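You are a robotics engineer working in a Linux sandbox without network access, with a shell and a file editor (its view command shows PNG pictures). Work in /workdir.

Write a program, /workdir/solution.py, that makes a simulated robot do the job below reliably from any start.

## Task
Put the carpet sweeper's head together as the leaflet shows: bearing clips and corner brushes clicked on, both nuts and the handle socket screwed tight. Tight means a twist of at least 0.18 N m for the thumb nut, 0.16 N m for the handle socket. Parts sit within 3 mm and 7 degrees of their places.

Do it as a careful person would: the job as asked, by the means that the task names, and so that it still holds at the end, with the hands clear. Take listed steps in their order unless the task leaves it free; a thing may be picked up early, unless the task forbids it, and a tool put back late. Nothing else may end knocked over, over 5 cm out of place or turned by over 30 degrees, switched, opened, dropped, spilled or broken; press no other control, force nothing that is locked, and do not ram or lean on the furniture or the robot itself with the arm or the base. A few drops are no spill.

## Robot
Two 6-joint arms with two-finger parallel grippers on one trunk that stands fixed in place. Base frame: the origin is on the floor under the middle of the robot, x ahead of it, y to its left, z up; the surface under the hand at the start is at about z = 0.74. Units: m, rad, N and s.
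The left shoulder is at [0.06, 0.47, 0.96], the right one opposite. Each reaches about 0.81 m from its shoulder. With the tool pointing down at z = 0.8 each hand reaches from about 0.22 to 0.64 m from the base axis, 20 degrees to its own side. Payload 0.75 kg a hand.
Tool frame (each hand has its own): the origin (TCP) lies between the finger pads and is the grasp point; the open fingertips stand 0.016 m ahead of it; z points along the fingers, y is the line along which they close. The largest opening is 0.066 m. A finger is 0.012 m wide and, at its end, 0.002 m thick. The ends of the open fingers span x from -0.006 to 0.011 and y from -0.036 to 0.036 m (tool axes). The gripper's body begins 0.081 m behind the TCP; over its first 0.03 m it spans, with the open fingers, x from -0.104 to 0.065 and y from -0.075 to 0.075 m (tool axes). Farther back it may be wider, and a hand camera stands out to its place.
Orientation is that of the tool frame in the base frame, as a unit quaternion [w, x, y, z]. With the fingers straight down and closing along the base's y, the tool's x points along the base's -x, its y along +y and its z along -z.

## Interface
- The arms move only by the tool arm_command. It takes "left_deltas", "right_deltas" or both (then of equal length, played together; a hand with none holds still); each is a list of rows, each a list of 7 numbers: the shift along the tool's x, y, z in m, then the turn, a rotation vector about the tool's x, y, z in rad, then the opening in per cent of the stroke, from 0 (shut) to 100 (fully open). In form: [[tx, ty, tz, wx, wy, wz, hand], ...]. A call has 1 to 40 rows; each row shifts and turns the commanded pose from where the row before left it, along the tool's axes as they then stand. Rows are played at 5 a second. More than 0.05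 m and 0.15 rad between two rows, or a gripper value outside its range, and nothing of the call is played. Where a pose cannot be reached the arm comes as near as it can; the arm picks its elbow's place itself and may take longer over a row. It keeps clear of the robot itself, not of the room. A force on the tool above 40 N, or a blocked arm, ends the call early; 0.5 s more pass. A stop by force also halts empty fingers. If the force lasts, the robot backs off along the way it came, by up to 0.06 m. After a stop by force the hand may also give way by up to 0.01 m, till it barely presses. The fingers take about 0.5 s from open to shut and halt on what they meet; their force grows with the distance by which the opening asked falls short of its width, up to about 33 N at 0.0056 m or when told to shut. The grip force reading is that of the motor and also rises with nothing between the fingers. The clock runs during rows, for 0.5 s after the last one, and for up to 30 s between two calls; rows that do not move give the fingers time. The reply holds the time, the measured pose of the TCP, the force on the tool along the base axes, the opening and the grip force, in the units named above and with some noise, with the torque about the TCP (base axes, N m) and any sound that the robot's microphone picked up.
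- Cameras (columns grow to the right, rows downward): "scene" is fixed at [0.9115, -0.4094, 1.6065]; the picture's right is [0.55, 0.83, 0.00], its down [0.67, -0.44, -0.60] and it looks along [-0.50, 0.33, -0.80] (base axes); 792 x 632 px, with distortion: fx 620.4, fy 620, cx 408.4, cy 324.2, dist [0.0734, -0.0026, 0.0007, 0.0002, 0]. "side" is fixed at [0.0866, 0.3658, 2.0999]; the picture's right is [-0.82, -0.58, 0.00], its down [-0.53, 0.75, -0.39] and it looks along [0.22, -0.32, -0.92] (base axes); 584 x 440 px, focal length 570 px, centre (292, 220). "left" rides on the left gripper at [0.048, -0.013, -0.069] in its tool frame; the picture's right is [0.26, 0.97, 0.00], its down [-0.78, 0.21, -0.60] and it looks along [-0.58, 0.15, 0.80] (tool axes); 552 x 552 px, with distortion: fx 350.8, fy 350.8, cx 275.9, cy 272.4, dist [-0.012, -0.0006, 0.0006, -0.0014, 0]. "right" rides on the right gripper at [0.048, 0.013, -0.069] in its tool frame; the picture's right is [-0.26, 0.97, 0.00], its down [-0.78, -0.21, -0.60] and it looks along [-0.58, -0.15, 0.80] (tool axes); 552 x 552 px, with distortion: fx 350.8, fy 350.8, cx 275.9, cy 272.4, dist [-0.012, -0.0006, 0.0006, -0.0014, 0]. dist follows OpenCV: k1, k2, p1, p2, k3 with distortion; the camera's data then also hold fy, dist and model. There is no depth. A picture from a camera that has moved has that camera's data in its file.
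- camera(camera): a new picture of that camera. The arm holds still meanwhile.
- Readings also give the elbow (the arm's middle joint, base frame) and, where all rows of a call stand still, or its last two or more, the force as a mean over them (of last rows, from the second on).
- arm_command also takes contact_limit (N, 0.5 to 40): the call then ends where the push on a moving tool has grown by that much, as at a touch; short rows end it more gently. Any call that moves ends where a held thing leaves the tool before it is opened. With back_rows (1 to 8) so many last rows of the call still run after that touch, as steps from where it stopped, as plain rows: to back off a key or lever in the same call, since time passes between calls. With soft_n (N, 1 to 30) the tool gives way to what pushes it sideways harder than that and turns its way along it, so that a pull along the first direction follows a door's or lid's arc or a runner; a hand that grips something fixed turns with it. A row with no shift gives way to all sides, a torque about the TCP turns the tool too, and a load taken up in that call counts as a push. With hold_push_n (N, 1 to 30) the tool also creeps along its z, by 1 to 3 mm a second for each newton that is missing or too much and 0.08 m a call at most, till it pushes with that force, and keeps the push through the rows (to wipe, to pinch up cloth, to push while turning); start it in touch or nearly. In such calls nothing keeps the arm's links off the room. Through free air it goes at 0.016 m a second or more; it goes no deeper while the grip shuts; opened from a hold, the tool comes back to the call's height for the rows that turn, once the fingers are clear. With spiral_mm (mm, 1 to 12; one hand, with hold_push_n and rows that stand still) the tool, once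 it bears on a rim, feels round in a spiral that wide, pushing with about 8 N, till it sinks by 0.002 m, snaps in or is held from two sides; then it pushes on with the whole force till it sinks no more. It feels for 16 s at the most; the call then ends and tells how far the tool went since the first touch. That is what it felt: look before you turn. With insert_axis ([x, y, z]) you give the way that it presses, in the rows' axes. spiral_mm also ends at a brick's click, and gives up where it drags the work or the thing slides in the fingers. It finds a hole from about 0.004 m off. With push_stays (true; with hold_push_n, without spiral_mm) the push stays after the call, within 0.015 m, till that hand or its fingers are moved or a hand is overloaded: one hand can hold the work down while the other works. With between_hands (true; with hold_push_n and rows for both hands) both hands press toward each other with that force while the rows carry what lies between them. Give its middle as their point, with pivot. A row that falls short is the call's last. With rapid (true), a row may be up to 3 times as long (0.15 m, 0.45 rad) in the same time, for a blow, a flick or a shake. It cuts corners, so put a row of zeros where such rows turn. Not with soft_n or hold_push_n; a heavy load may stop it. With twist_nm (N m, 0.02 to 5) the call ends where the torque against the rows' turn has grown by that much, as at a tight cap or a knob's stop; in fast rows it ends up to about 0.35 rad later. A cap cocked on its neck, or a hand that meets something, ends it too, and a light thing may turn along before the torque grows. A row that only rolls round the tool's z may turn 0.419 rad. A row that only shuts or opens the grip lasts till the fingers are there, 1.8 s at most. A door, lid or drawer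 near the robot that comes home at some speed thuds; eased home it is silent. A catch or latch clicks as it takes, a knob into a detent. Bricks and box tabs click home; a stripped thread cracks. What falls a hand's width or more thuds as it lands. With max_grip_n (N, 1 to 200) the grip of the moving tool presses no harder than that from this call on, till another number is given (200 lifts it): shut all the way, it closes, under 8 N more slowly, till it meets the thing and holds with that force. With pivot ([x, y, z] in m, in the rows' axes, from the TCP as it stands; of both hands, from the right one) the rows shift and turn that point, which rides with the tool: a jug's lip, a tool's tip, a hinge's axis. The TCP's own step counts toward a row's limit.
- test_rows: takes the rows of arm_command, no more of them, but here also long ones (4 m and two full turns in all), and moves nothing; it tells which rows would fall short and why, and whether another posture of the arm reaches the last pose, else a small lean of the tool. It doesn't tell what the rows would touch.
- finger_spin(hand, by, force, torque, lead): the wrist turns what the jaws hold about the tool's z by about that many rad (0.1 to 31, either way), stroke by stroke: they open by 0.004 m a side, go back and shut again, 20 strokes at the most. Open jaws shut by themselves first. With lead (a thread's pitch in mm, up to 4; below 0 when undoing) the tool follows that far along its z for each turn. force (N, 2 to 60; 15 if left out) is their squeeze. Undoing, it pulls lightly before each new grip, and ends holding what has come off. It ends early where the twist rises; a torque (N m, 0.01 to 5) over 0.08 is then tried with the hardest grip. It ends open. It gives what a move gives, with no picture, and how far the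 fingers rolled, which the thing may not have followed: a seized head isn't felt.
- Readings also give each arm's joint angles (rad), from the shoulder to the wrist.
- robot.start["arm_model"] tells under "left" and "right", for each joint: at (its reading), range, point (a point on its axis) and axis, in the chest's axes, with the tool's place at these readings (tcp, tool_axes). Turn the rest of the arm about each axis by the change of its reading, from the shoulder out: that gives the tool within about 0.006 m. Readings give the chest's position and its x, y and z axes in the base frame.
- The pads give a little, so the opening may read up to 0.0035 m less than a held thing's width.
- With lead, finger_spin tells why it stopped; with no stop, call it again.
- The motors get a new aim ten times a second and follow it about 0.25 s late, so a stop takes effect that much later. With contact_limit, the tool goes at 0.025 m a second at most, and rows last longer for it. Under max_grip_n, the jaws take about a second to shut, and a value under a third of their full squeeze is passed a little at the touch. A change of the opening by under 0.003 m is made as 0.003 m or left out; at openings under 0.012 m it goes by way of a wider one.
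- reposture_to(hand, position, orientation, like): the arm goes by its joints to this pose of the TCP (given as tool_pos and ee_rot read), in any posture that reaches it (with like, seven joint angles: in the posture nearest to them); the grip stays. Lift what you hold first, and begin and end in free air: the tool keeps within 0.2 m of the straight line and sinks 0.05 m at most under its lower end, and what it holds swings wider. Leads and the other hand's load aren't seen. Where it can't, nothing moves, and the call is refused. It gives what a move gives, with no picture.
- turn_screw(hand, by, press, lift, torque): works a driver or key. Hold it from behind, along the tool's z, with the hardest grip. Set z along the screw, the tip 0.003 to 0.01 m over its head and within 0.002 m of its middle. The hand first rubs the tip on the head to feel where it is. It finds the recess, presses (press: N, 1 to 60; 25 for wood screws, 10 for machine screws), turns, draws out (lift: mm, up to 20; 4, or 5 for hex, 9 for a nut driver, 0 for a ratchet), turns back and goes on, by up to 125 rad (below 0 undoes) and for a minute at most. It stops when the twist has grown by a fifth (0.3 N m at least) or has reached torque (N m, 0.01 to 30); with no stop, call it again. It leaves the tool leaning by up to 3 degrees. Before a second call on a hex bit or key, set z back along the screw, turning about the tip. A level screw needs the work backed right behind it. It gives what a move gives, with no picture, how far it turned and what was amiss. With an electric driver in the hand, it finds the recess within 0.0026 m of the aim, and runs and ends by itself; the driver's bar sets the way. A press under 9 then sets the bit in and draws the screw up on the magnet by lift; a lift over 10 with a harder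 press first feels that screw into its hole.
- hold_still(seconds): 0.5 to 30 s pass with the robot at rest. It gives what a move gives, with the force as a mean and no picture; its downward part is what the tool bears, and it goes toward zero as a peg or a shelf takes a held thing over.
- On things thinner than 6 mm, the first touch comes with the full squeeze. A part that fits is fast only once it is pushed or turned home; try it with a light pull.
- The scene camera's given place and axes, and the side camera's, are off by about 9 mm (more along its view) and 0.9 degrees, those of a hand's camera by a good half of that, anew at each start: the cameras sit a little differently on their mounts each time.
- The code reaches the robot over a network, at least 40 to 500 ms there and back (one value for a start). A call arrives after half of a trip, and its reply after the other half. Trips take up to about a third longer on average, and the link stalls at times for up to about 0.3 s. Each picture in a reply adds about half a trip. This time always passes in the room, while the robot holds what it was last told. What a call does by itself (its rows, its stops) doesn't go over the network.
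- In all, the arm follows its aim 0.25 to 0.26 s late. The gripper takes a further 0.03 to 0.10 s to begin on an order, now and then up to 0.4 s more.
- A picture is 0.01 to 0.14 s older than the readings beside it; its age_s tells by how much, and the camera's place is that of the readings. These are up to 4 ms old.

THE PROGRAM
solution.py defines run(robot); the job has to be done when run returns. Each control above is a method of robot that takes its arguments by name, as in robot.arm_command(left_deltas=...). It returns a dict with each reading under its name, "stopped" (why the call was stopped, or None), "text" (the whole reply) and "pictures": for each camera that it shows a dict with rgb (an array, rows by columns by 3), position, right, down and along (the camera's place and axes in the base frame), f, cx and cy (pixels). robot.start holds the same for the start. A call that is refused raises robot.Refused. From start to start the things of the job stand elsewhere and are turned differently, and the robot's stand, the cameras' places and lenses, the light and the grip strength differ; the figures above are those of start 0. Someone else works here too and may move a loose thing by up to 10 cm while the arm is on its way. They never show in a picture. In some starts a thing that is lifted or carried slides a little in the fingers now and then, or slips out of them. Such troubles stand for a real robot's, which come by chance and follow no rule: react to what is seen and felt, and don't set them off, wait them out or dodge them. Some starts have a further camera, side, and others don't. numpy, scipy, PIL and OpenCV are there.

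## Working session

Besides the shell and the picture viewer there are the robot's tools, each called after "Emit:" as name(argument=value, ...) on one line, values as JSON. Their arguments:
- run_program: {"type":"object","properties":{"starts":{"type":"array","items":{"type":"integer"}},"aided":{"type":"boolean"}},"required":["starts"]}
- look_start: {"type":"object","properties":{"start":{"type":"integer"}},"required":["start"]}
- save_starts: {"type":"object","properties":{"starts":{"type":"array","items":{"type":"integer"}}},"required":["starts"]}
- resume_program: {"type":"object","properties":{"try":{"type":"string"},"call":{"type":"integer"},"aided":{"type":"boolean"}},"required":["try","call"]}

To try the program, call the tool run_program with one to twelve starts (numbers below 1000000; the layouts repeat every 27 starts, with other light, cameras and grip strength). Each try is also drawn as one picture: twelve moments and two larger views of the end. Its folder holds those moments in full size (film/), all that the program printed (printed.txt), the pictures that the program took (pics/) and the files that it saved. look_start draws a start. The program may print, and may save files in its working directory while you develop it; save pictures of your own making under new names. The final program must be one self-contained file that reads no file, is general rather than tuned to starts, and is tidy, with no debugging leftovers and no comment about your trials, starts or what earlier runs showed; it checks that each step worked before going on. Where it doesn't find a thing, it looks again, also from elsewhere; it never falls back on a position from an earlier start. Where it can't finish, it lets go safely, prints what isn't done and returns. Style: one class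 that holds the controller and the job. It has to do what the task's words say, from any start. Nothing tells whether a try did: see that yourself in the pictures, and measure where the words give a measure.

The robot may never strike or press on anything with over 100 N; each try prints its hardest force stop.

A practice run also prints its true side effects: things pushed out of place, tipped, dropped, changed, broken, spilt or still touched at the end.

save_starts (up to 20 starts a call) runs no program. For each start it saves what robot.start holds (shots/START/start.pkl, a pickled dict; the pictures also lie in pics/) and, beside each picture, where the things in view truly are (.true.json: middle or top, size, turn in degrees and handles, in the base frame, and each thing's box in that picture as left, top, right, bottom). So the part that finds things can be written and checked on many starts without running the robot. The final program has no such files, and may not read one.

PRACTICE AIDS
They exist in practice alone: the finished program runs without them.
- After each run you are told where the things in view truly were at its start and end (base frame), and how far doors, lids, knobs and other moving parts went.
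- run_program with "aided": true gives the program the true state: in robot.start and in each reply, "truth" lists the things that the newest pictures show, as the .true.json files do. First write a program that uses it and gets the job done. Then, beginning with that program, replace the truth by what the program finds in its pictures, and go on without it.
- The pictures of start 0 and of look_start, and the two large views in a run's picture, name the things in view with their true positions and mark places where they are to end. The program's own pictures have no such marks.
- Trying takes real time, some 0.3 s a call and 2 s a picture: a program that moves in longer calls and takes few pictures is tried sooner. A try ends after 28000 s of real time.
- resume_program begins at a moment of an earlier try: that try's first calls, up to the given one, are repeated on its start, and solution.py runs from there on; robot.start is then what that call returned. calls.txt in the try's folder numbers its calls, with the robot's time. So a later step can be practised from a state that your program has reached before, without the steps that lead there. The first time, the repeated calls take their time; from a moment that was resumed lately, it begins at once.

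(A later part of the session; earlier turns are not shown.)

View /workdir/v/a.png

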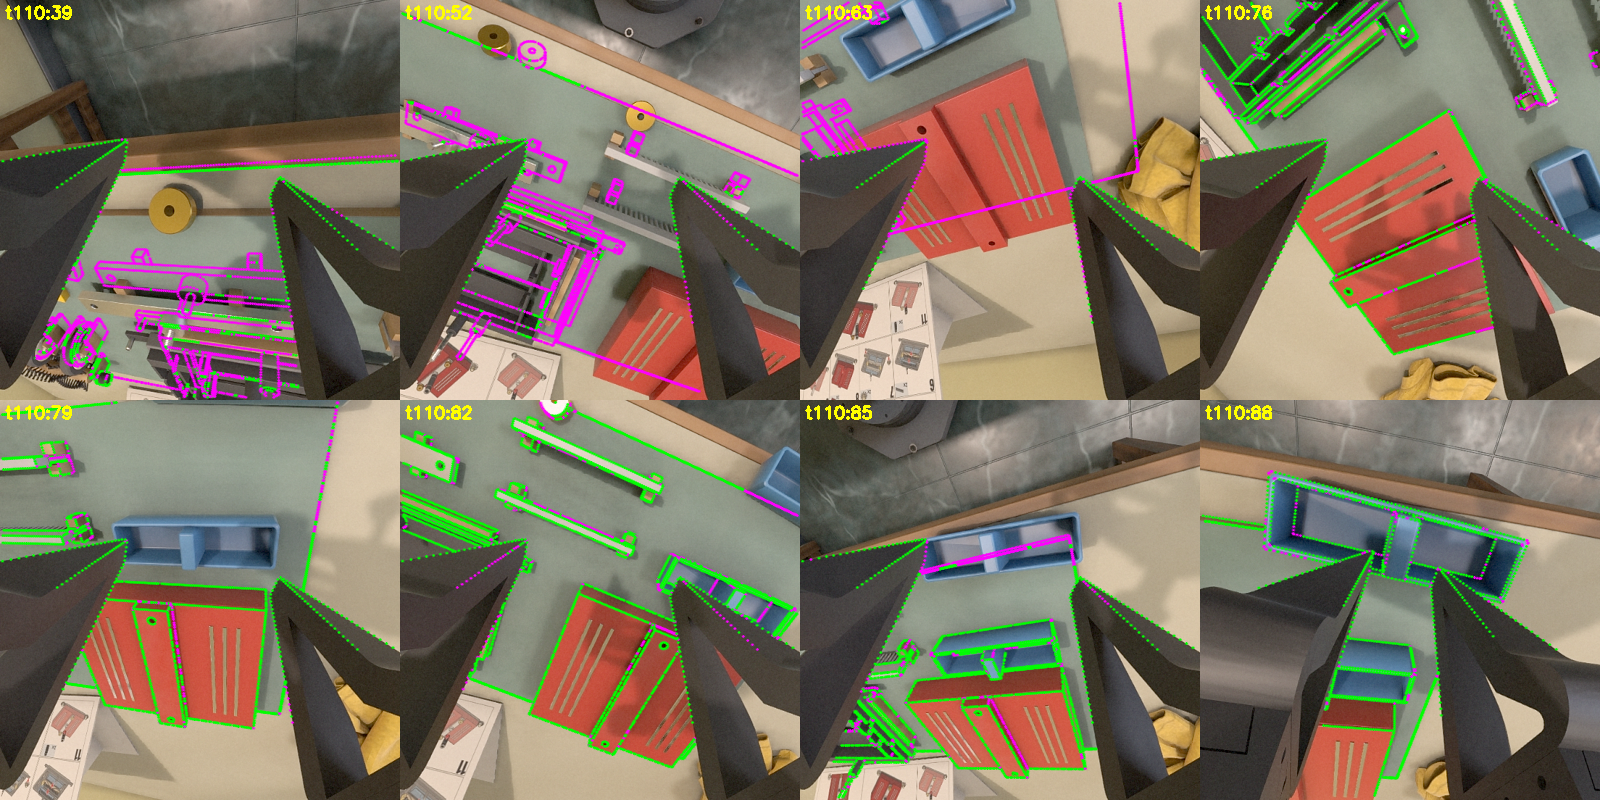

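```bash
cd /workdir; cat src/belief.py src/vision.py; sed -n 1,200p tools/snap.py
```

```text
from shapes import *


class Arm(Body):
    """A tool frame. It truly lies off its reading by joint offsets, by sag and by a small rest."""

    REST = spread(0.0006, 0.003)
    DOUBT = block_diag(np.diag([0.03] * 6 + [0.003, 0.005, 0.015, 0.015]) ** 2, REST)

    def __init__(self, hand, base, q):
        super().__init__(hand, None, base)
        self.q, self.error = q, np.zeros(16)
        self.correct(0)

    def bent(self, q):
        """The true joint angles at the readings q."""
        return q + self.error[:6] + np.pad(self.error[6:10] * loads(self.kind, q)[1:5], 1)

    def correct(self, change):
        self.error += change
        self.local = fk(self.kind, self.bent(self.q)) @ step_of(self.error[10:])

    def effect(self):
        J = np.kron(np.eye(2), self.local[:3, :3].T) @ jacobian(self.kind, self.bent(self.q))
        return np.hstack([J, (J * loads(self.kind, self.q))[:, 1:5], np.eye(6)])

    def angles(self, T):
        """The readings at which the tool truly stands at T; NaN if there are none."""
        q = ik(self.kind, inv(self.parent.T) @ T @ inv(step_of(self.error[10:])))
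        return 2 * q - self.bent(q - self.error[:6]) - self.error[:6]


class Belief:
    """A Kalman filter over the unknowns of all bodies."""

    def __init__(self):
        self.at, self.P = {}, np.zeros((0, 0))

    def reset(self, body, doubt):
        """Takes the body's pose on its parent as known only so well, whatever was known before."""
        if body not in self.at:
            self.at[body] = slice(len(self.P), len(self.P) + len(doubt))
            self.P = np.pad(self.P, (0, len(doubt)))
        k = self.at[body]
        self.P[k] = self.P[:, k] = 0
        self.P[k, k] = doubt
        return body

    def loosen(self, body, doubt):
        self.P[self.at[body], self.at[body]] += doubt

    def jacobian(self, body, seen_from=None):
        """How the body's pose, as seen from another body, depends on the unknowns."""
        J = carried(body.local) @ self.jacobian(body.parent) if body.parent else np.zeros((6, len(self.P)))
        if body in self.at:
            J[:, self.at[body]] += body.effect()
        return J - carried(inv(seen_from.T) @ body.T) @ self.jacobian(seen_from) if seen_from else J

    def attach(self, body, parent):
        """From now on the body rides on this parent."""
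        J, k = self.jacobian(body, parent), self.at[body]
        self.P[k] = J @ self.P
        self.P[:, k] = self.P @ J.T
        body.local, body.parent = inv(parent.T) @ body.T if parent else body.T, parent

    def move(self, arm, q):
        """The arm stands at new readings; the farther it went, the less of its small rest still holds."""
        kept = math.exp(-np.linalg.norm(q - arm.q) / 0.5)
        k = slice(self.at[arm].stop - 6, self.at[arm].stop)
        self.P[k] *= kept
        self.P[:, k] *= kept
        self.P[k, k] += (1 - kept ** 2) * arm.REST
        arm.q = q
        arm.error[10:] *= kept
        arm.correct(0)

    def update(self, J, before, step, after):
        """A fit has moved the pose with the Jacobian J by step, and its doubt from before to after."""
        gain = self.P @ J.T @ np.linalg.inv(before)
        change = gain @ step
        self.P -= gain @ (before - after) @ gain.T
        self.P = (self.P + self.P.T) / 2
        for body, k in self.at.items():
            body.correct(change[k])

    def measure(self, J, step, noise):
        """The pose with the Jacobian J was measured to lie a step away."""
        before = J @ self.P @ J.T + noise
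        self.update(J, before, step, before * 0)
import numpy as np
import cv2
from shapes import *

# For each colour: the logarithms of red over green, of blue over green and of the brightness; then their spreads.
PALETTE = np.array([
    [-0.13, -0.15, 4.55, 0.025, 0.025, 0.30], [0.09, -0.25, 4.95, 0.025, 0.06, 0.30],
    [0.04, -0.08, 3.85, 0.04, 0.06, 0.45], [0.26, -0.47, 4.30, 0.05, 0.11, 0.40],
    [0.28, -1.30, 4.75, 0.05, 0.40, 0.33], [-0.42, 0.26, 4.20, 0.18, 0.11, 0.35],
    [1.00, -0.27, 4.35, 0.27, 0.09, 0.36], [0.04, -0.18, 4.75, 0.05, 0.11, 0.46],
    [0.08, -0.22, 4.90, 0.035, 0.09, 0.45], [0.28, -1.05, 4.60, 0.07, 0.28, 0.50],
    [0.02, -0.09, 4.55, 0.03, 0.05, 0.35], [0.10, -0.25, 4.40, 0.25, 0.35, 0.60],
    [0.04, -0.12, 3.75, 0.05, 0.07, 0.40], [0.10, -0.60, 5.35, 0.09, 0.20, 0.15]], np.float32)


def sample(image, uv):
    flat = uv.reshape(-1, uv.shape[-2], 2).astype(np.float32)
    found = cv2.remap(image, flat, None, cv2.INTER_LINEAR, borderMode=cv2.BORDER_REPLICATE)
    return found.reshape(uv.shape[:-1] + image.shape[2:])


def likeness(hue, colour):
    """Log likelihood of picture values under a colour."""
    centre, width = PALETTE[colour, :3], PALETTE[colour, 3:]
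    return -3 * np.log1p((((hue - centre) / width) ** 2).sum(-1) / 3) - np.log(width).sum(-1)


class View:
    """A picture, and the body of the camera that took it."""

    def __init__(self, picture, lens):
        self.lens, self.placed = lens, False
        self.f = np.array([picture['f'], picture.get('fy', picture['f'])])
        self.c = np.array([picture['cx'], picture['cy']])
        self.dist = np.array(picture.get('dist', [0] * 5), float)
        self.rgb = np.asarray(picture['rgb'])
        self.size = np.array(self.rgb.shape[1::-1])
        self.tone = cv2.GaussianBlur(self.rgb.astype(np.float32), (0, 0), 0.7) + 8
        red, green, blue = cv2.split(self.tone)
        self.hue = np.log(cv2.merge([red / green, blue / green, (red + green + blue) / 3]))
        off, cast = self.hue[::6, ::6].reshape(-1, 3) - PALETTE[MAT, :3], np.zeros(3)
        for width in (0.08, 0.06, 0.04, 0.04):
            w = np.exp(-0.5 * (((off - cast) / [width, width, 0.3]) ** 2).sum(1))
            cast = w @ off / (w.sum() + 30)
        self.hue -= cast.astype(np.float32)

    @property
    def T(self):
        return self.lens.T

    def pixels(self, X):
        """Pixels of points given in the camera's axes."""
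        p = X[..., :2] / np.maximum(X[..., 2:], 1e-3)
        x, y = p[..., 0], p[..., 1]
        r2 = np.minimum(x * x + y * y, 4)
        k1, k2, p1, p2 = self.dist[:4]
        bend = np.stack([2 * p1 * x * y + p2 * (r2 + 2 * x * x), p1 * (r2 + 2 * y * y) + 2 * p2 * x * y], -1)
        return (p * (1 + k1 * r2 + k2 * r2 * r2)[..., None] + bend * (r2 < 4)[..., None]) * self.f + self.c

    def project(self, P):
        return self.pixels(apply(inv(self.T), P))

    def rays(self, uv):
        """Directions through pixels, in the board's axes."""
        X = np.ones((len(uv), 3))
        X[:, :2] = (uv - self.c) / self.f
        for _ in range(2):
            X[:, :2] += (uv - self.pixels(X)) / self.f
        return X @ self.T[:3, :3].T

    def grid(self, step):
        return np.mgrid[step // 2:self.size[1]:step, step // 2:self.size[0]:step][::-1].reshape(2, -1).T.astype(float)

    def shows(self, uv):
        return np.all((uv > 3) & (uv < self.size - 4), axis=-1)

    def cast(self, bodies, rays, shrink=0.0):
        """Depth and colour of what each ray meets first."""
        depth, colour, eye = np.full(len(rays), np.inf), np.full(len(rays), ANY), self.T[:3, 3]
        for body in bodies:
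            T = body.T
            d, c = body.shape.cast((eye - T[:3, 3]) @ T[:3, :3], rays @ T[:3, :3], shrink)
            nearer = d < depth
            depth[nearer], colour[nearer] = d[nearer], c[nearer]
        return depth, colour

    def seams(self, T):
        """How clearly the two fine seams of the socket show where they would if it lay at T."""
        eye = apply(inv(T), self.T[:3, 3])
        turn, z = np.meshgrid(math.atan2(eye[1], eye[0]) + np.linspace(-0.7, 0.7, 15), np.add.outer([-24.3, 20.2], np.arange(-10, 11) / 4))
        points = np.stack([12.2 * np.cos(turn), 12.2 * np.sin(turn), z], -1) / 1000
        grey = sample(self.hue[..., 2], self.project(apply(T, points))).mean(1).reshape(2, -1)
        return np.clip((np.minimum(grey[:, :-8], grey[:, 8:]) - grey[:, 4:-4]).max(1), 0, 0.1).sum()

    def fit(self, body, others, doubt):
        """Lays a body's edges on the picture's: the step there, the doubt left and the share of edges found."""
        edges = Edges(self, body.shape, body.T, others)
        if edges.count < 12:
            return np.zeros(6), doubt, None
        swing = np.sqrt(np.percentile(((edges.slope @ doubt) * edges.slope).sum(1), 85))
        reach, firm, step = int(np.clip(2.5 * swing + 2, 3, 26)), np.linalg.inv(doubt), np.zeros(6)
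        starts = np.random.default_rng(0).multivariate_normal(step, doubt, 2 * reach - 5) * (np.arange(2 * reach - 5) > 0)[:, None]
        for reach in (reach, 3):
            if step.any():
                edges = Edges(self, body.shape, body.T @ step_of(step), others)
                if edges.count < 12:
                    return np.zeros(6), doubt, None
            edges.search(reach)
            change, left, support = edges.settle(starts, step, firm, max(reach / 5, 1.2))
            step, starts = gap(body.T, body.T @ step_of(step) @ step_of(change)), np.zeros((1, 6))
        return step, left, support


class Edges:
    """The edge points of a shape that a view should show, and the picture's edges near each."""

    def __init__(self, view, shape, T, others, most=450):
        M = inv(view.T) @ T
        k = shape.outline(inv(M)[:3, 3])
        X = apply(M, shape.point[k])
        uv = view.pixels(X)
        along = (view.pixels(X + 0.1 * shape.tangent[k] @ M[:3, :3].T) - uv) * 10
        share = np.minimum(np.linalg.norm(along, axis=1) / 2.5, 1) * (X[:, 2] > 0.015) * view.shows(uv)
        i = np.flatnonzero(np.arange(len(k)) * 0.618034 % 1 < share * min(1, 2 * most / (share.sum() + 1)))
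        scene = [Body('', T, shape=shape), *others]
        i = i[view.cast(scene, X[i] @ view.T[:3, :3].T, 1.5e-4)[0] > 1 - 6e-4 / X[i, 2]]
        self.view, self.scene, self.count = view, scene, len(i)
        X = self.X = X[i]
        self.uv, self.along = uv[i], unit(along[i])
        self.normal = self.along[:, ::-1] * [1, -1]
        g = self.normal * view.f / X[:, 2:]
        g = np.column_stack([g, -(g * X[:, :2]).sum(1) / X[:, 2]]) @ M[:3, :3]
        self.slope = np.hstack([g, np.cross(shape.point[k[i]], g)])

    def search(self, reach):
        """Finds the best edges of the picture within so many pixels of each point."""
        steps = np.arange(-reach - 2, reach + 3)
        line = self.uv[:, None] + steps[:, None] * self.normal[:, None]
        tones = [sample(self.view.tone, line + s * self.along[:, None]) for s in (-1.5, 0, 1.5)]
        tone = sum(tones) / 3
        rise = np.linalg.norm(tone[:, 2:] - tone[:, :-2], axis=2)
        before, here, after = rise[:, :-2], rise[:, 1:-1], rise[:, 2:]
        cross = np.linalg.norm(tones[2] - tones[0], axis=2)[:, 2:-2]
        strength = np.maximum((here - 0.7 * cross) / (tone[:, 2:-2].mean(2) + 14) - 0.03, 0)
        strength *= (here >= before) * (here > after) * self.view.shows(line[:, 2:-2]) / (strength + 0.15)
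        strength *= self._sense(sample(self.view.hue, line))
        offset = steps[2:-2] + 0.5 * (after - before) / np.maximum(2 * here - before - after, 1e-6)
        best = np.argsort(-strength, axis=1)[:, :2 + reach // 3]
        self.strength = np.take_along_axis(strength, best, 1)
        self.offset = np.clip(np.take_along_axis(offset, best, 1), -reach - 1, reach + 1)

    def sides(self):
        """The colours that should lie behind and ahead of each point."""
        rays = self.view.rays(np.vstack([self.uv + s * self.normal for s in (-1.5, 1.5)]))
        return self.view.cast(self.scene, rays)[1].reshape(2, -1)

    def _sense(self, hue):
        """How well the change of colour along each line suits the two sides of the edge."""
        a, b = self.sides()
        change = PALETTE[b, :3] - PALETTE[a, :3]
        weight = change / (PALETTE[a, 3:] ** 2 + PALETTE[b, 3:] ** 2)
        full = (weight * change).sum(1)[:, None]
        share = ((hue[:, 4:] - hue[:, :-4]) * weight[:, None]).sum(2) / (full + 1e-6)
        return np.where((full > 5) & (np.maximum(a, b) < ANY)[:, None], np.clip(0.2 + 2 * share, 0.05, 1), 1)

    def settle(self, starts, behind, firm, blur):
        """Slides the shape from each start to the nearest edges, and gives the best outcome."""
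        for sigma in np.geomspace(blur, 0.9, 7):
            miss = (starts @ self.slope.T)[..., None] - self.offset
            w = self.strength * np.exp(-0.5 * (miss / sigma) ** 2)
            total = w.sum(2)
            scale = 1 / (total + 0.12) / (4 * sigma ** 2)
            H = firm + (self.slope.T * (total * scale)[:, None]) @ self.slope
            pull = ((w * miss).sum(2) * scale) @ self.slope + (starts + behind) @ firm
            starts = starts - np.linalg.solve(H, pull[..., None])[..., 0]
        best = np.argmax(np.log(total + 0.12).sum(1) / 4 - (((starts + behind) @ firm) * (starts + behind)).sum(1) / 2)
        self.found = total[best] / (total[best] + 0.12)
        return starts[best], np.linalg.inv(H[best]), self.found.mean()
"""snap.py [-c kind] [-n cols] [-s size] run:call ... : replays see() on snapshots and draws the belief."""
import sys; sys.path[:0]=['/workdir/src','/workdir/tools']
from tracer import *
from draw import *
class Still:
    def __init__(s,r): s.r=r
    def camera(s,camera): return s.r
def get(run,n):
    j,hand,pic,truth=load(f'/workdir/runs/{run}/snap/{n}.pkl'); j.robot=Still(pic); j.truth=truth
    return j,hand
def name(a):
    run,n=a.split(':'); r,s=run.split('_'); return f'{int(r):03d}_start{s}',n
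def crop(v,bodies,others,P,r,size,gamma=.65):
    u=v.project(P); k=r*v.f[0]/math.dist(P,v.T[:3,3]); u=np.clip(u,k,552-k) if k<276 else np.array([276,276]); k=min(k,276)
    return cv2.resize(overlay(v,bodies,others,s=size/2/k,crop=(u[0]-k,u[1]-k,u[0]+k,u[1]+k),gamma=gamma),(size,size))
if __name__=='__main__':
    import argparse; ap=argparse.ArgumentParser(); ap.add_argument('-c'); ap.add_argument('-n',type=int,default=3); ap.add_argument('-s',type=int,default=440); ap.add_argument('-z',type=float,default=1.5); ap.add_argument('-r',action='store_true'); ap.add_argument('-g',type=float,default=.65); ap.add_argument('a',nargs='+'); A=ap.parse_args()
    ims=[];lab=[]
    for a in A.a:
        run,ns=name(a)
        for n in ns.split(','):
            j,h=get(run,n); v=j.see(h); B=[b for b in j.bodies() if b.kind not in('room','platform','palm')]; D=[] if A.r else B
            if A.c:
                p=j.load(h) or j.focus if A.c=='focus' else min((p for p in j.parts if p.kind==A.c and p.known),key=lambda p:np.abs(v.project(p.T[:3,3])-276).max())
                ims.append(crop(v,D,j.bodies(),p.T[:3,3],p.shape.radius*A.z,A.s,A.g))
            else: ims.append(overlay(v,D,j.bodies(),s=A.s/552,gamma=A.g))
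            lab.append(f'{run[8:]}:{n}')
    mosaic(ims,min(A.n,len(ims)),'/workdir/v/a.png',lab)
```

```bash
cd /workdir; cat src/shapes.py src/models.py
```

```text
import itertools
import numpy as np
from scipy.linalg import block_diag
from scipy.spatial import ConvexHull
from kin import *

MAT, TABLE, DARK, WOOD, YELLOW, BLUE, RED, STEEL, CREAM, BRASS, GREY, ANY, BRISTLE, GLARE = range(14)
BOTH, UP = (-1, 1), np.array([0, 0, 1.0])


def solid(corners, colour, sharp=True):
    """A convex solid, in mm; only a sharp one shows its edges in a picture."""
    return np.array(corners, float) / 1000, colour, sharp


def box(x, y, z, colour, sharp=True):
    return solid(list(itertools.product(x, y, z)), colour, sharp)


def cylinder(axis, span, radius, colour, at=(0, 0), sharp=True):
    """A cylinder along an axis (0, 1 or 2); at holds its two other coordinates."""
    sides = 12 if radius < 5 else 24
    turn = np.arange(sides) * 2 * np.pi / sides
    ring = np.column_stack([np.cos(turn), np.sin(turn)]) * radius * (1 + 3.3 / sides ** 2) + at
    return solid(np.vstack([np.insert(ring, axis, end, axis=1) for end in span]), colour, sharp)


def hull(a, b):
    return np.vstack([a[0], b[0]]), *a[1:]


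class Shape:
    """A rigid thing made of convex solids, with points along its edges."""

    def __init__(self, solids, step=0.002):
        planes, edges = [], []
        for i, (corners, _, _) in enumerate(solids):
            hull = ConvexHull(corners)
            planes.append(np.unique(hull.equations.round(6), axis=0))
            normal = hull.equations[:, :3]
            for (f, k), g in np.ndenumerate(hull.neighbors):
                if f < g and normal[f] @ normal[g] < 0.9999:
                    a, b = corners[np.delete(hull.simplices[f], k)]
                    n = max(1, round(np.linalg.norm(b - a) / step))
                    along = a + (np.arange(n)[:, None] + 0.5) / n * (b - a)
                    edges.append(np.hstack([along, np.tile([*(b - a) / n, *normal[f], *normal[g], i], (n, 1))]))
        self.corners = np.vstack([s[0] for s in solids])
        self.low, self.high = self.corners.min(0), self.corners.max(0)
        self.middle, self.radius = (self.low + self.high) / 2, math.dist(self.low, self.high) / 2
        self.colour = np.array([s[1] for s in solids])
        self.planes = np.vstack(planes).astype(np.float32)
        self.first = np.cumsum([0] + [len(p) for p in planes[:-1]])
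        P, tangent, a, b, number = np.hsplit(np.vstack(edges), [3, 6, 9, 12])
        number = number.ravel().astype(int)
        over_a, over_b = (self._filling(P + 2e-4 * unit(d)) for d in (a - b, b - a))
        crease = (a * b).sum(1) < 0.8
        seam = crease & ((over_a < 0) != (over_b < 0)) & (np.maximum(over_a, over_b) == self.colour[number])
        seam &= self._filling(P + 2e-4 * (a + b)) < 0
        buried = (over_a >= 0) & (over_b >= 0)
        keep = np.array([s[2] for s in solids])[number] & ~seam & ~buried
        self.point, self.tangent, self.crease = P[keep], tangent[keep], crease[keep]
        self.faces = a[keep], b[keep]
        cell = np.unique(np.floor(P[~buried] / 0.003), axis=0, return_index=True)[1]
        self.skin = P[~buried][cell]

    def _outside(self, P):
        """How far each point lies outside of each solid."""
        return np.maximum.reduceat(P.astype(np.float32) @ self.planes[:, :3].T + self.planes[:, 3], self.first, axis=1)

    def _filling(self, P):
        d = self._outside(P)
        return np.where(d.min(1) < 0, self.colour[d.argmin(1)], -1)

    def distance(self, P, most):
        """Least distance of the points from the shape, up to most; negative within it."""
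        P = P[np.all((P > self.low - most) & (P < self.high + most), axis=1)]
        return min(most, float(self._outside(P).min())) if len(P) else most

    def resting(self, R, at):
        """Its pose when it lies on a level top at this point, turned by R."""
        return pose(np.subtract(at, [0, 0, (self.corners @ R[2]).min()]), R)

    def outline(self, eye):
        """Which edge points are on a crease or a rim as seen from eye."""
        a, b = (((eye - self.point) * n).sum(1) > 0 for n in self.faces)
        return np.flatnonzero((a != b) | (self.crease & a))

    def cast(self, eye, rays, shrink=0.0):
        """For each ray, how many of its lengths away it meets the shape, and the colour there."""
        rays = np.where(np.abs(rays) < 1e-9, 1e-9, rays)
        depth, colour = np.full(len(rays), np.inf), np.full(len(rays), ANY)
        a, b = (self.low - eye) / rays, (self.high - eye) / rays
        near = np.flatnonzero(np.maximum(np.minimum(a, b).max(1), 0) < np.maximum(a, b).min(1))
        height = (self.planes @ [*eye, 1] + shrink).astype(np.float32)
        for k in np.array_split(near, -(-len(near) // 1000)) if len(near) else ():
            fall = rays[k].astype(np.float32) @ -self.planes[:, :3].T + np.float32(1e-12)
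            t = height / fall
            enter = np.maximum.reduceat(np.where(fall > 0, t, 0), self.first, axis=1)
            leave = np.minimum.reduceat(np.where(fall < 0, t, 1e6), self.first, axis=1)
            enter[(enter >= leave) | (enter <= 0)] = np.inf
            depth[k], colour[k] = enter.min(1), self.colour[enter.argmin(1)]
        return depth, colour


class Body:
    """A thing, a hand or a camera, posed on its parent; without a parent, on the board."""

    def __init__(self, kind, local, parent=None, shape=None):
        self.kind, self.local, self.parent, self.shape = kind, local, parent, shape

    @property
    def T(self):
        return self.parent.T @ self.local if self.parent else self.local

    def apart(self, other, most):
        """Distance between the shapes of two bodies, up to most."""
        M = inv(other.T) @ self.T
        if other.shape.distance(apply(M, [self.shape.middle]), most + self.shape.radius) >= most + self.shape.radius:
            return most
        return min(other.shape.distance(apply(M, self.shape.skin), most), self.shape.distance(apply(inv(M), other.shape.skin), most))

    def overlaps(self, other):
        """Whether the two bodies can't both be where they are said to be."""
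        M = inv(other.T) @ self.T
        return any(np.all(np.abs(apply(N, a.shape.middle) - b.shape.middle) < (b.shape.high - b.shape.low) / 2 + 0.002)
                   for a, b, N in ((self, other, M), (other, self, inv(M))))

    def effect(self):
        """The step of the pose, in its own axes, that a change of each of its unknowns makes."""
        return np.eye(6)

    def correct(self, change):
        self.local = self.local @ step_of(change)
from shapes import *


def mirrored(solids, *axes):
    """The solids together with their mirror images along each of the axes."""
    for k in axes:
        solids = solids + [(corners * np.where(np.arange(3) == k, -1, 1), *rest) for corners, *rest in solids]
    return solids


def frame_solids():
    inner, outer = (70, 73.1), (97, 100)

    def wall(x0, x1, y, bevel):
        side = (x0, 24), (x1, 24), (x0, 32.8), (x1, 32.8), (x0 + 2.1, 34.9), (x1 - bevel, 34.9)
        return solid([(x, v, z) for x, z in side for v in y], DARK)

    quarter = [wall(35.4, 72, inner, 0), wall(35.4, 72, outer, 0), wall(3.4, 28.6, inner, 2.1),
               box((22.1, 24.1), (64, 70), (11.5, 34.9), DARK), box((29, 31), (64, 70), (11.5, 34.9), DARK)]
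    end = [box((72.1, 88), (-100, 100), (10, 34.9), DARK), box((22.5, 72.1), (-70, 70), (10, 11.6), DARK),
           box((88, 91.8), (-103.8, 103.8), (12, 23.9), DARK),
           cylinder(2, (34.9, 60.8), 6.9, DARK, (80, 0)), cylinder(2, (60.8, 95.8), 2.9, STEEL, (80, 0))]
    side = [box((-72.1, 72.1), inner, (10, 24), DARK), box((-72.1, 72.1), outer, (10, 24), DARK),
            wall(-28.6, 28.6, outer, 2.1), box((-88, 88), (100, 103.8), (12, 23.9), DARK),
            box((-86.9, -73.1), (100, 134), (10, 14.8), DARK), cylinder(2, (14.8, 26), 2.8, STEEL, (-80, 127))]
    return mirrored(quarter, 0, 1) + mirrored(end, 0) + mirrored(side, 1)


def board_solids():
    solids = [box((-240, 120), (-440, 440), (-0.4, 0), MAT), box((-240, 120), (-440, 440), (-8, -0.4), WOOD)]
    solids += mirrored([box((93, 101), (-84, 84), (0, 15.8), WOOD)], 0)
    solids += mirrored([box((-65, 65), (105, 113), (0, 15.8), WOOD)], 1)
    for s in BOTH:
        solids += [box((-44, -16), (y + s * 11.5, y + s * 15.5), (0, 28), WOOD) for y in (-220, -278, -336, -394)]
        solids += [box((46, 74), (-310 + s * 69.5, -310 + s * 73.5), (0, 28), WOOD),
                   box((-165, -125), (-60 + s * 45, -60 + s * 55), (0, 9.8), WOOD)]
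        solids += [box((x + t * 2, x + t * 12), (160 + s * 58, 160 + s * 68), (0, 18), WOOD)
                   for x in (-145, -205) for t in BOTH]
    return solids


def pan_solids():
    levels = (17, 66.4, -21), (19, 68.5, 9)
    side = solid([(x - t, s * y, z) for x, y, z in levels for t in (0, 2.5) for s in BOTH], BLUE)
    end = solid([(s * x, y - t, z) for x, y, z in levels for t in (0, 2.5) for s in BOTH], BLUE)
    middle = [box((-17, 17), (-66.4, 66.4), (-23, -21), BLUE), box((-15, 15), (-5.8, 5.8), (-21, 23), BLUE)]
    return middle + mirrored([side], 0) + mirrored([end], 1)


def clip_solids():
    leg = solid([(x, y, z) for x in (4.9, 11) for y, z in ((2, -6.7), (4.4, -6.7), (3.8, -14), (4.4, -14))], YELLOW)
    return [box((-11, 11), (-4.4, 4.4), (-6.7, 14), YELLOW)] + mirrored([leg], 0, 1)


def wheel_solids():
    return [hull(cylinder(1, (-7, 7), 21, DARK), cylinder(1, (-5, 5), 23, DARK)), cylinder(1, (-7.3, 7.3), 16, CREAM),
            cylinder(1, (-11.1, 11.1), 5.3, CREAM), cylinder(1, (-14.5, 14.5), 2.9, STEEL)]


def finger_solids(side):
    tip = [(x, side * y, z) for x, z in ((8.6, 16), (-1.35, 15.1)) for y in (0, 1.5)]
    waist = [(x, side * y, z) for x, z in ((18.2, -34), (-19.6, -34.9)) for y in (5, 23.9)]
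    root = [(x, side * y, z) for x, z in ((27, -47), (30, -55), (26, -64), (-30, -58), (-27, -66)) for y in (6, 27)]
    return [solid(tip + waist, DARK), solid(waist + root, DARK, False),
            box((-25, 24), (side * 3, side * 27), (-82, -60), DARK, False)]


SHAPES = {name: Shape(solids) for name, solids in {
    'board': board_solids(),
    'frame': frame_solids(),
    'rig': board_solids() + frame_solids(),
    'roller': [cylinder(1, (-62.3, 62.3), 9, ANY, sharp=False), cylinder(1, (-80, 80), 2.9, STEEL),
               cylinder(1, (-61, 61), 19.8, ANY, sharp=False)] + mirrored([cylinder(1, (78.1, 92), 7.7, DARK)], 1),
    'clip': clip_solids(),
    'wheel': wheel_solids(),
    'pan': pan_solids(),
    'comb': [box((-3.5, 3.5), (-69, 69), (5, 20), GREY), box((-1.5, 1.5), (-57, 57), (-14, 5), ANY, False)]
            + mirrored([box((-1.5, 1.5), (57, 69), (-20, 5), GREY)], 1),
    'brush': [hull(cylinder(2, (-5, 9.3), 9, CREAM), cylinder(2, (-5, 11), 7.8, CREAM)), cylinder(2, (-11, -5), 17, BRISTLE, sharp=False)],
    'hood': [box((-92.3, 92.3), (-104.3, 104.3), (-24.5, 12), RED), box((-92.6, 92.6), (-17, 17), (12, 24.5), RED)]
            + mirrored([cylinder(2, (24, 24.7), 4, ANY, (80, 0))], 0),
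    'yoke': [box((-12, 12), (-92, 92), (-17, -9.3), STEEL), cylinder(2, (-9.3, 2.7), 10.9, STEEL),
             cylinder(2, (2.7, 17), 3.1, STEEL)] + mirrored([cylinder(2, (-10, -9.1), 3.8, ANY, (0, 80))], 1),
    'nut': [cylinder(2, (-3, 6.8), 13, BRASS), cylinder(2, (-7, -3), 8, BRASS), cylinder(2, (-7.1, 7), 2.9, ANY)],
    'socket': [cylinder(2, (-40, 40), 12.2, DARK), cylinder(2, (-40.2, 0), 4.3, ANY), cylinder(2, (0, 40.2), 8.7, ANY)],
    'palm': [box((-27, 27), (-75, 75), (-112, -81), DARK, False), box((36, 68), (-28, 28), (-100, -62), DARK, False),
             solid([(x, y, z) for x, z in ((-27, -112), (-90, -85), (-111, -125), (-70, -148), (-27, -135)) for y in (-25, 25)], DARK, False),
             box((-30, 30), (-33, 33), (-225, -112), DARK, False)],
    -1: finger_solids(-1),
    1: finger_solids(1),
}.items()}
SHAPES['room'] = Shape([box((-266, 450), (-665, 665), (-40, -8), TABLE, False), box((-280, -266), (-665, 665), (-40, -8), WOOD, False),
                        solid([(x, y, z) for x, z in ((160, -8), (310, 270), (400, -8)) for y in (-250, 250)], ANY, False),
                        box((-40, 260), (515, 665), (-8, 50), ANY, False), box((-900, 450), (-700, -665), (-8, 900), ANY, False)], 0.03)
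SHAPES['platform'] = Shape([box((-150, 185), (-650, 650), (765, 835), DARK, False)], 0.03)


def on_mat(P):
    """How far inside the mat's edge points lie, as seen from above."""
    board = SHAPES['board']
    return np.minimum(P - board.low, board.high - P)[..., :2].min(-1)


def grips(width, yaw, leans, depths, points=((0, 0, 0),), middle=3.6, cost=0.0):
    """Ways to hold a part, each as the tool's pose in the part's axes, the width held and a cost.

    The fingers close along the part's y turned by yaw, lean about that line by up to so many degrees
    and reach one of the depths beyond one of the points, which lies at this middle along the tool's x.
    The first depth and point are the best.
    """
    turns = [rz(math.radians(yaw)) @ ry(math.radians(180 + lean)) for lean in range(-min(leans, 165), leans + 1, 15)]
    return [(pose((point + R @ [-middle, 0, depth - 16]) / 1000, R), width / 1000, cost + 0.12 * i + math.dist(point, points[0]) / 200)
            for R in turns for i, depth in enumerate(depths) for point in points]


class Kind:
    """What is known of a kind of part; lengths are given in mm and angles in degrees.

    colour: the one to look for. fold: in how many turns about its z it is the same.
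    rests: how it may lie on a flat top, as its tilts about x and y and the turn about the vertical after which
    it looks the same; it may be put down in the first so many (stands) of these ways, if need be to tip over from there.
    seats and cradles: where such parts belong and where they wait. entry: how far above its seat it first meets the rest.
    lean: how far the hand may lean at the seat.
    """

    def __init__(self, colour, fold, rests, stands, seats, entry, lean, holds, cradles=()):
        self.colour, self.stands, self.entry, self.lean = colour, stands, entry / 1000, math.radians(lean)
        self.turns = np.array([pose(R=rz(2 * np.pi * i / fold)) for i in range(fold)])
        self.rests = [(rx(math.radians(x)) @ ry(math.radians(y)), period) for x, y, period in rests]
        self.seats, self.cradles = ([pose(np.array(p[:3]) / 1000, rz(math.radians(sum(p[3:])))) for p in ps] for ps in (seats, cradles))
        self.grips, self.widths, self.costs = map(np.array, zip(*holds))


KINDS = {
    'roller': Kind(WOOD, 2, [(0, 0, 180)], 0, [(0, 0, 27.5)], 10.5, 30, grips(40, 90, 45, (5,)), [(60, -310, 25)]),
    'clip': Kind(YELLOW, 2, [(90, 0, 360), (0, 0, 180), (180, 0, 180), (0, 90, 360)], 2, [(0, 71.5, 41.6), (0, -71.5, 41.6)],
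                 7.5, 45, grips(22, 90, 180, (6, 2.5, -0.5), [(0, 0, 5)]) + grips(8.8, 0, 135, (4,), [(0, 0, 5)], cost=4)),
    'wheel': Kind(DARK, 2, [(0, 0, 180), (68, 0, 360)], 0, [(x, y, 27) for y in (85, -85) for x in (32, -32)], 13.5, 30,
                  grips(14.6, 0, 45, (-10.5,)) + grips(46, 90, 90, (4,), cost=4), [(-30.5, y, 25) for y in (-220, -278, -336, -394)]),
    'pan': Kind(BLUE, 2, [(0, 0, 180), (0, 94, 360)], 1, [(51.5, 0, 34.6), (-51.5, 0, 34.6)], 23.5, 30,
                grips(11.6, 0, 60, (6,), [(0, 0, 14)])),
    'comb': Kind(GREY, 2, [(0, 0, 180), (0, 87, 360)], 0, [(26.5, 0, 37.8), (-26.5, 0, 37.8)], 17.2, 30,
                 grips(7, 90, 30, (4,), [(0, y, 15) for y in (0, 22, -22)]), [(-145, 160, 22.7), (-205, 160, 22.7)]),
    'brush': Kind(CREAM, 24, [(0, 0, 0), (45, 0, 360), (120, 0, 360), (180, 0, 0)], 3, [(-80, 127, 25.8), (-80, -127, 25.8)],
                  11.5, 15, grips(18, 0, 90, (5, 2), [(0, 0, 4)]) + grips(36, 0, 180, (3,), [(0, 0, -8)], cost=4)),
    'hood': Kind(RED, 2, [(0, 0, 180)], 1, [(0, 0, 51.5)], 35, 45, grips(34, 0, 45, (4, 1.5), [(0, 0, 18)])),
    'yoke': Kind(STEEL, 2, [(0, 0, 180), (0, 108, 360)], 1, [(0, 0, 93, 90)], 19.8, 15,
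                 grips(24, 90, 30, (3,), [(0, 0, -12.5)]), [(-145, -60, 27)]),
    'nut': Kind(BRASS, 24, [(0, 0, 0), (90, 0, 360), (40, 0, 360), (180, 0, 0)], 2, [(80, 0, 90.7), (-80, 0, 90.7)], 12.1, 0,
                grips(26, 0, 180, (3.5,), [(0, 0, 2)], 0)),
    'socket': Kind(DARK, 24, [(90, 0, 360), (0, 0, 0), (180, 0, 0)], 2, [(0, 0, 135.7)], 14.3, 0,
                   grips(24.4, 0, 135, (8,), [(0, 0, z) for z in (15, 28, 0)], 0)),
}


class Part(Body):
    """A part of the sweeper. It is known while its place is, and done once it sits where it belongs."""

    def __init__(self, kind):
        super().__init__(kind, np.eye(4), shape=SHAPES[kind])
        self.known = self.done = False
        self.support, self.threaded, self.sense, self.clicks = None, None, 0.0, 0
```

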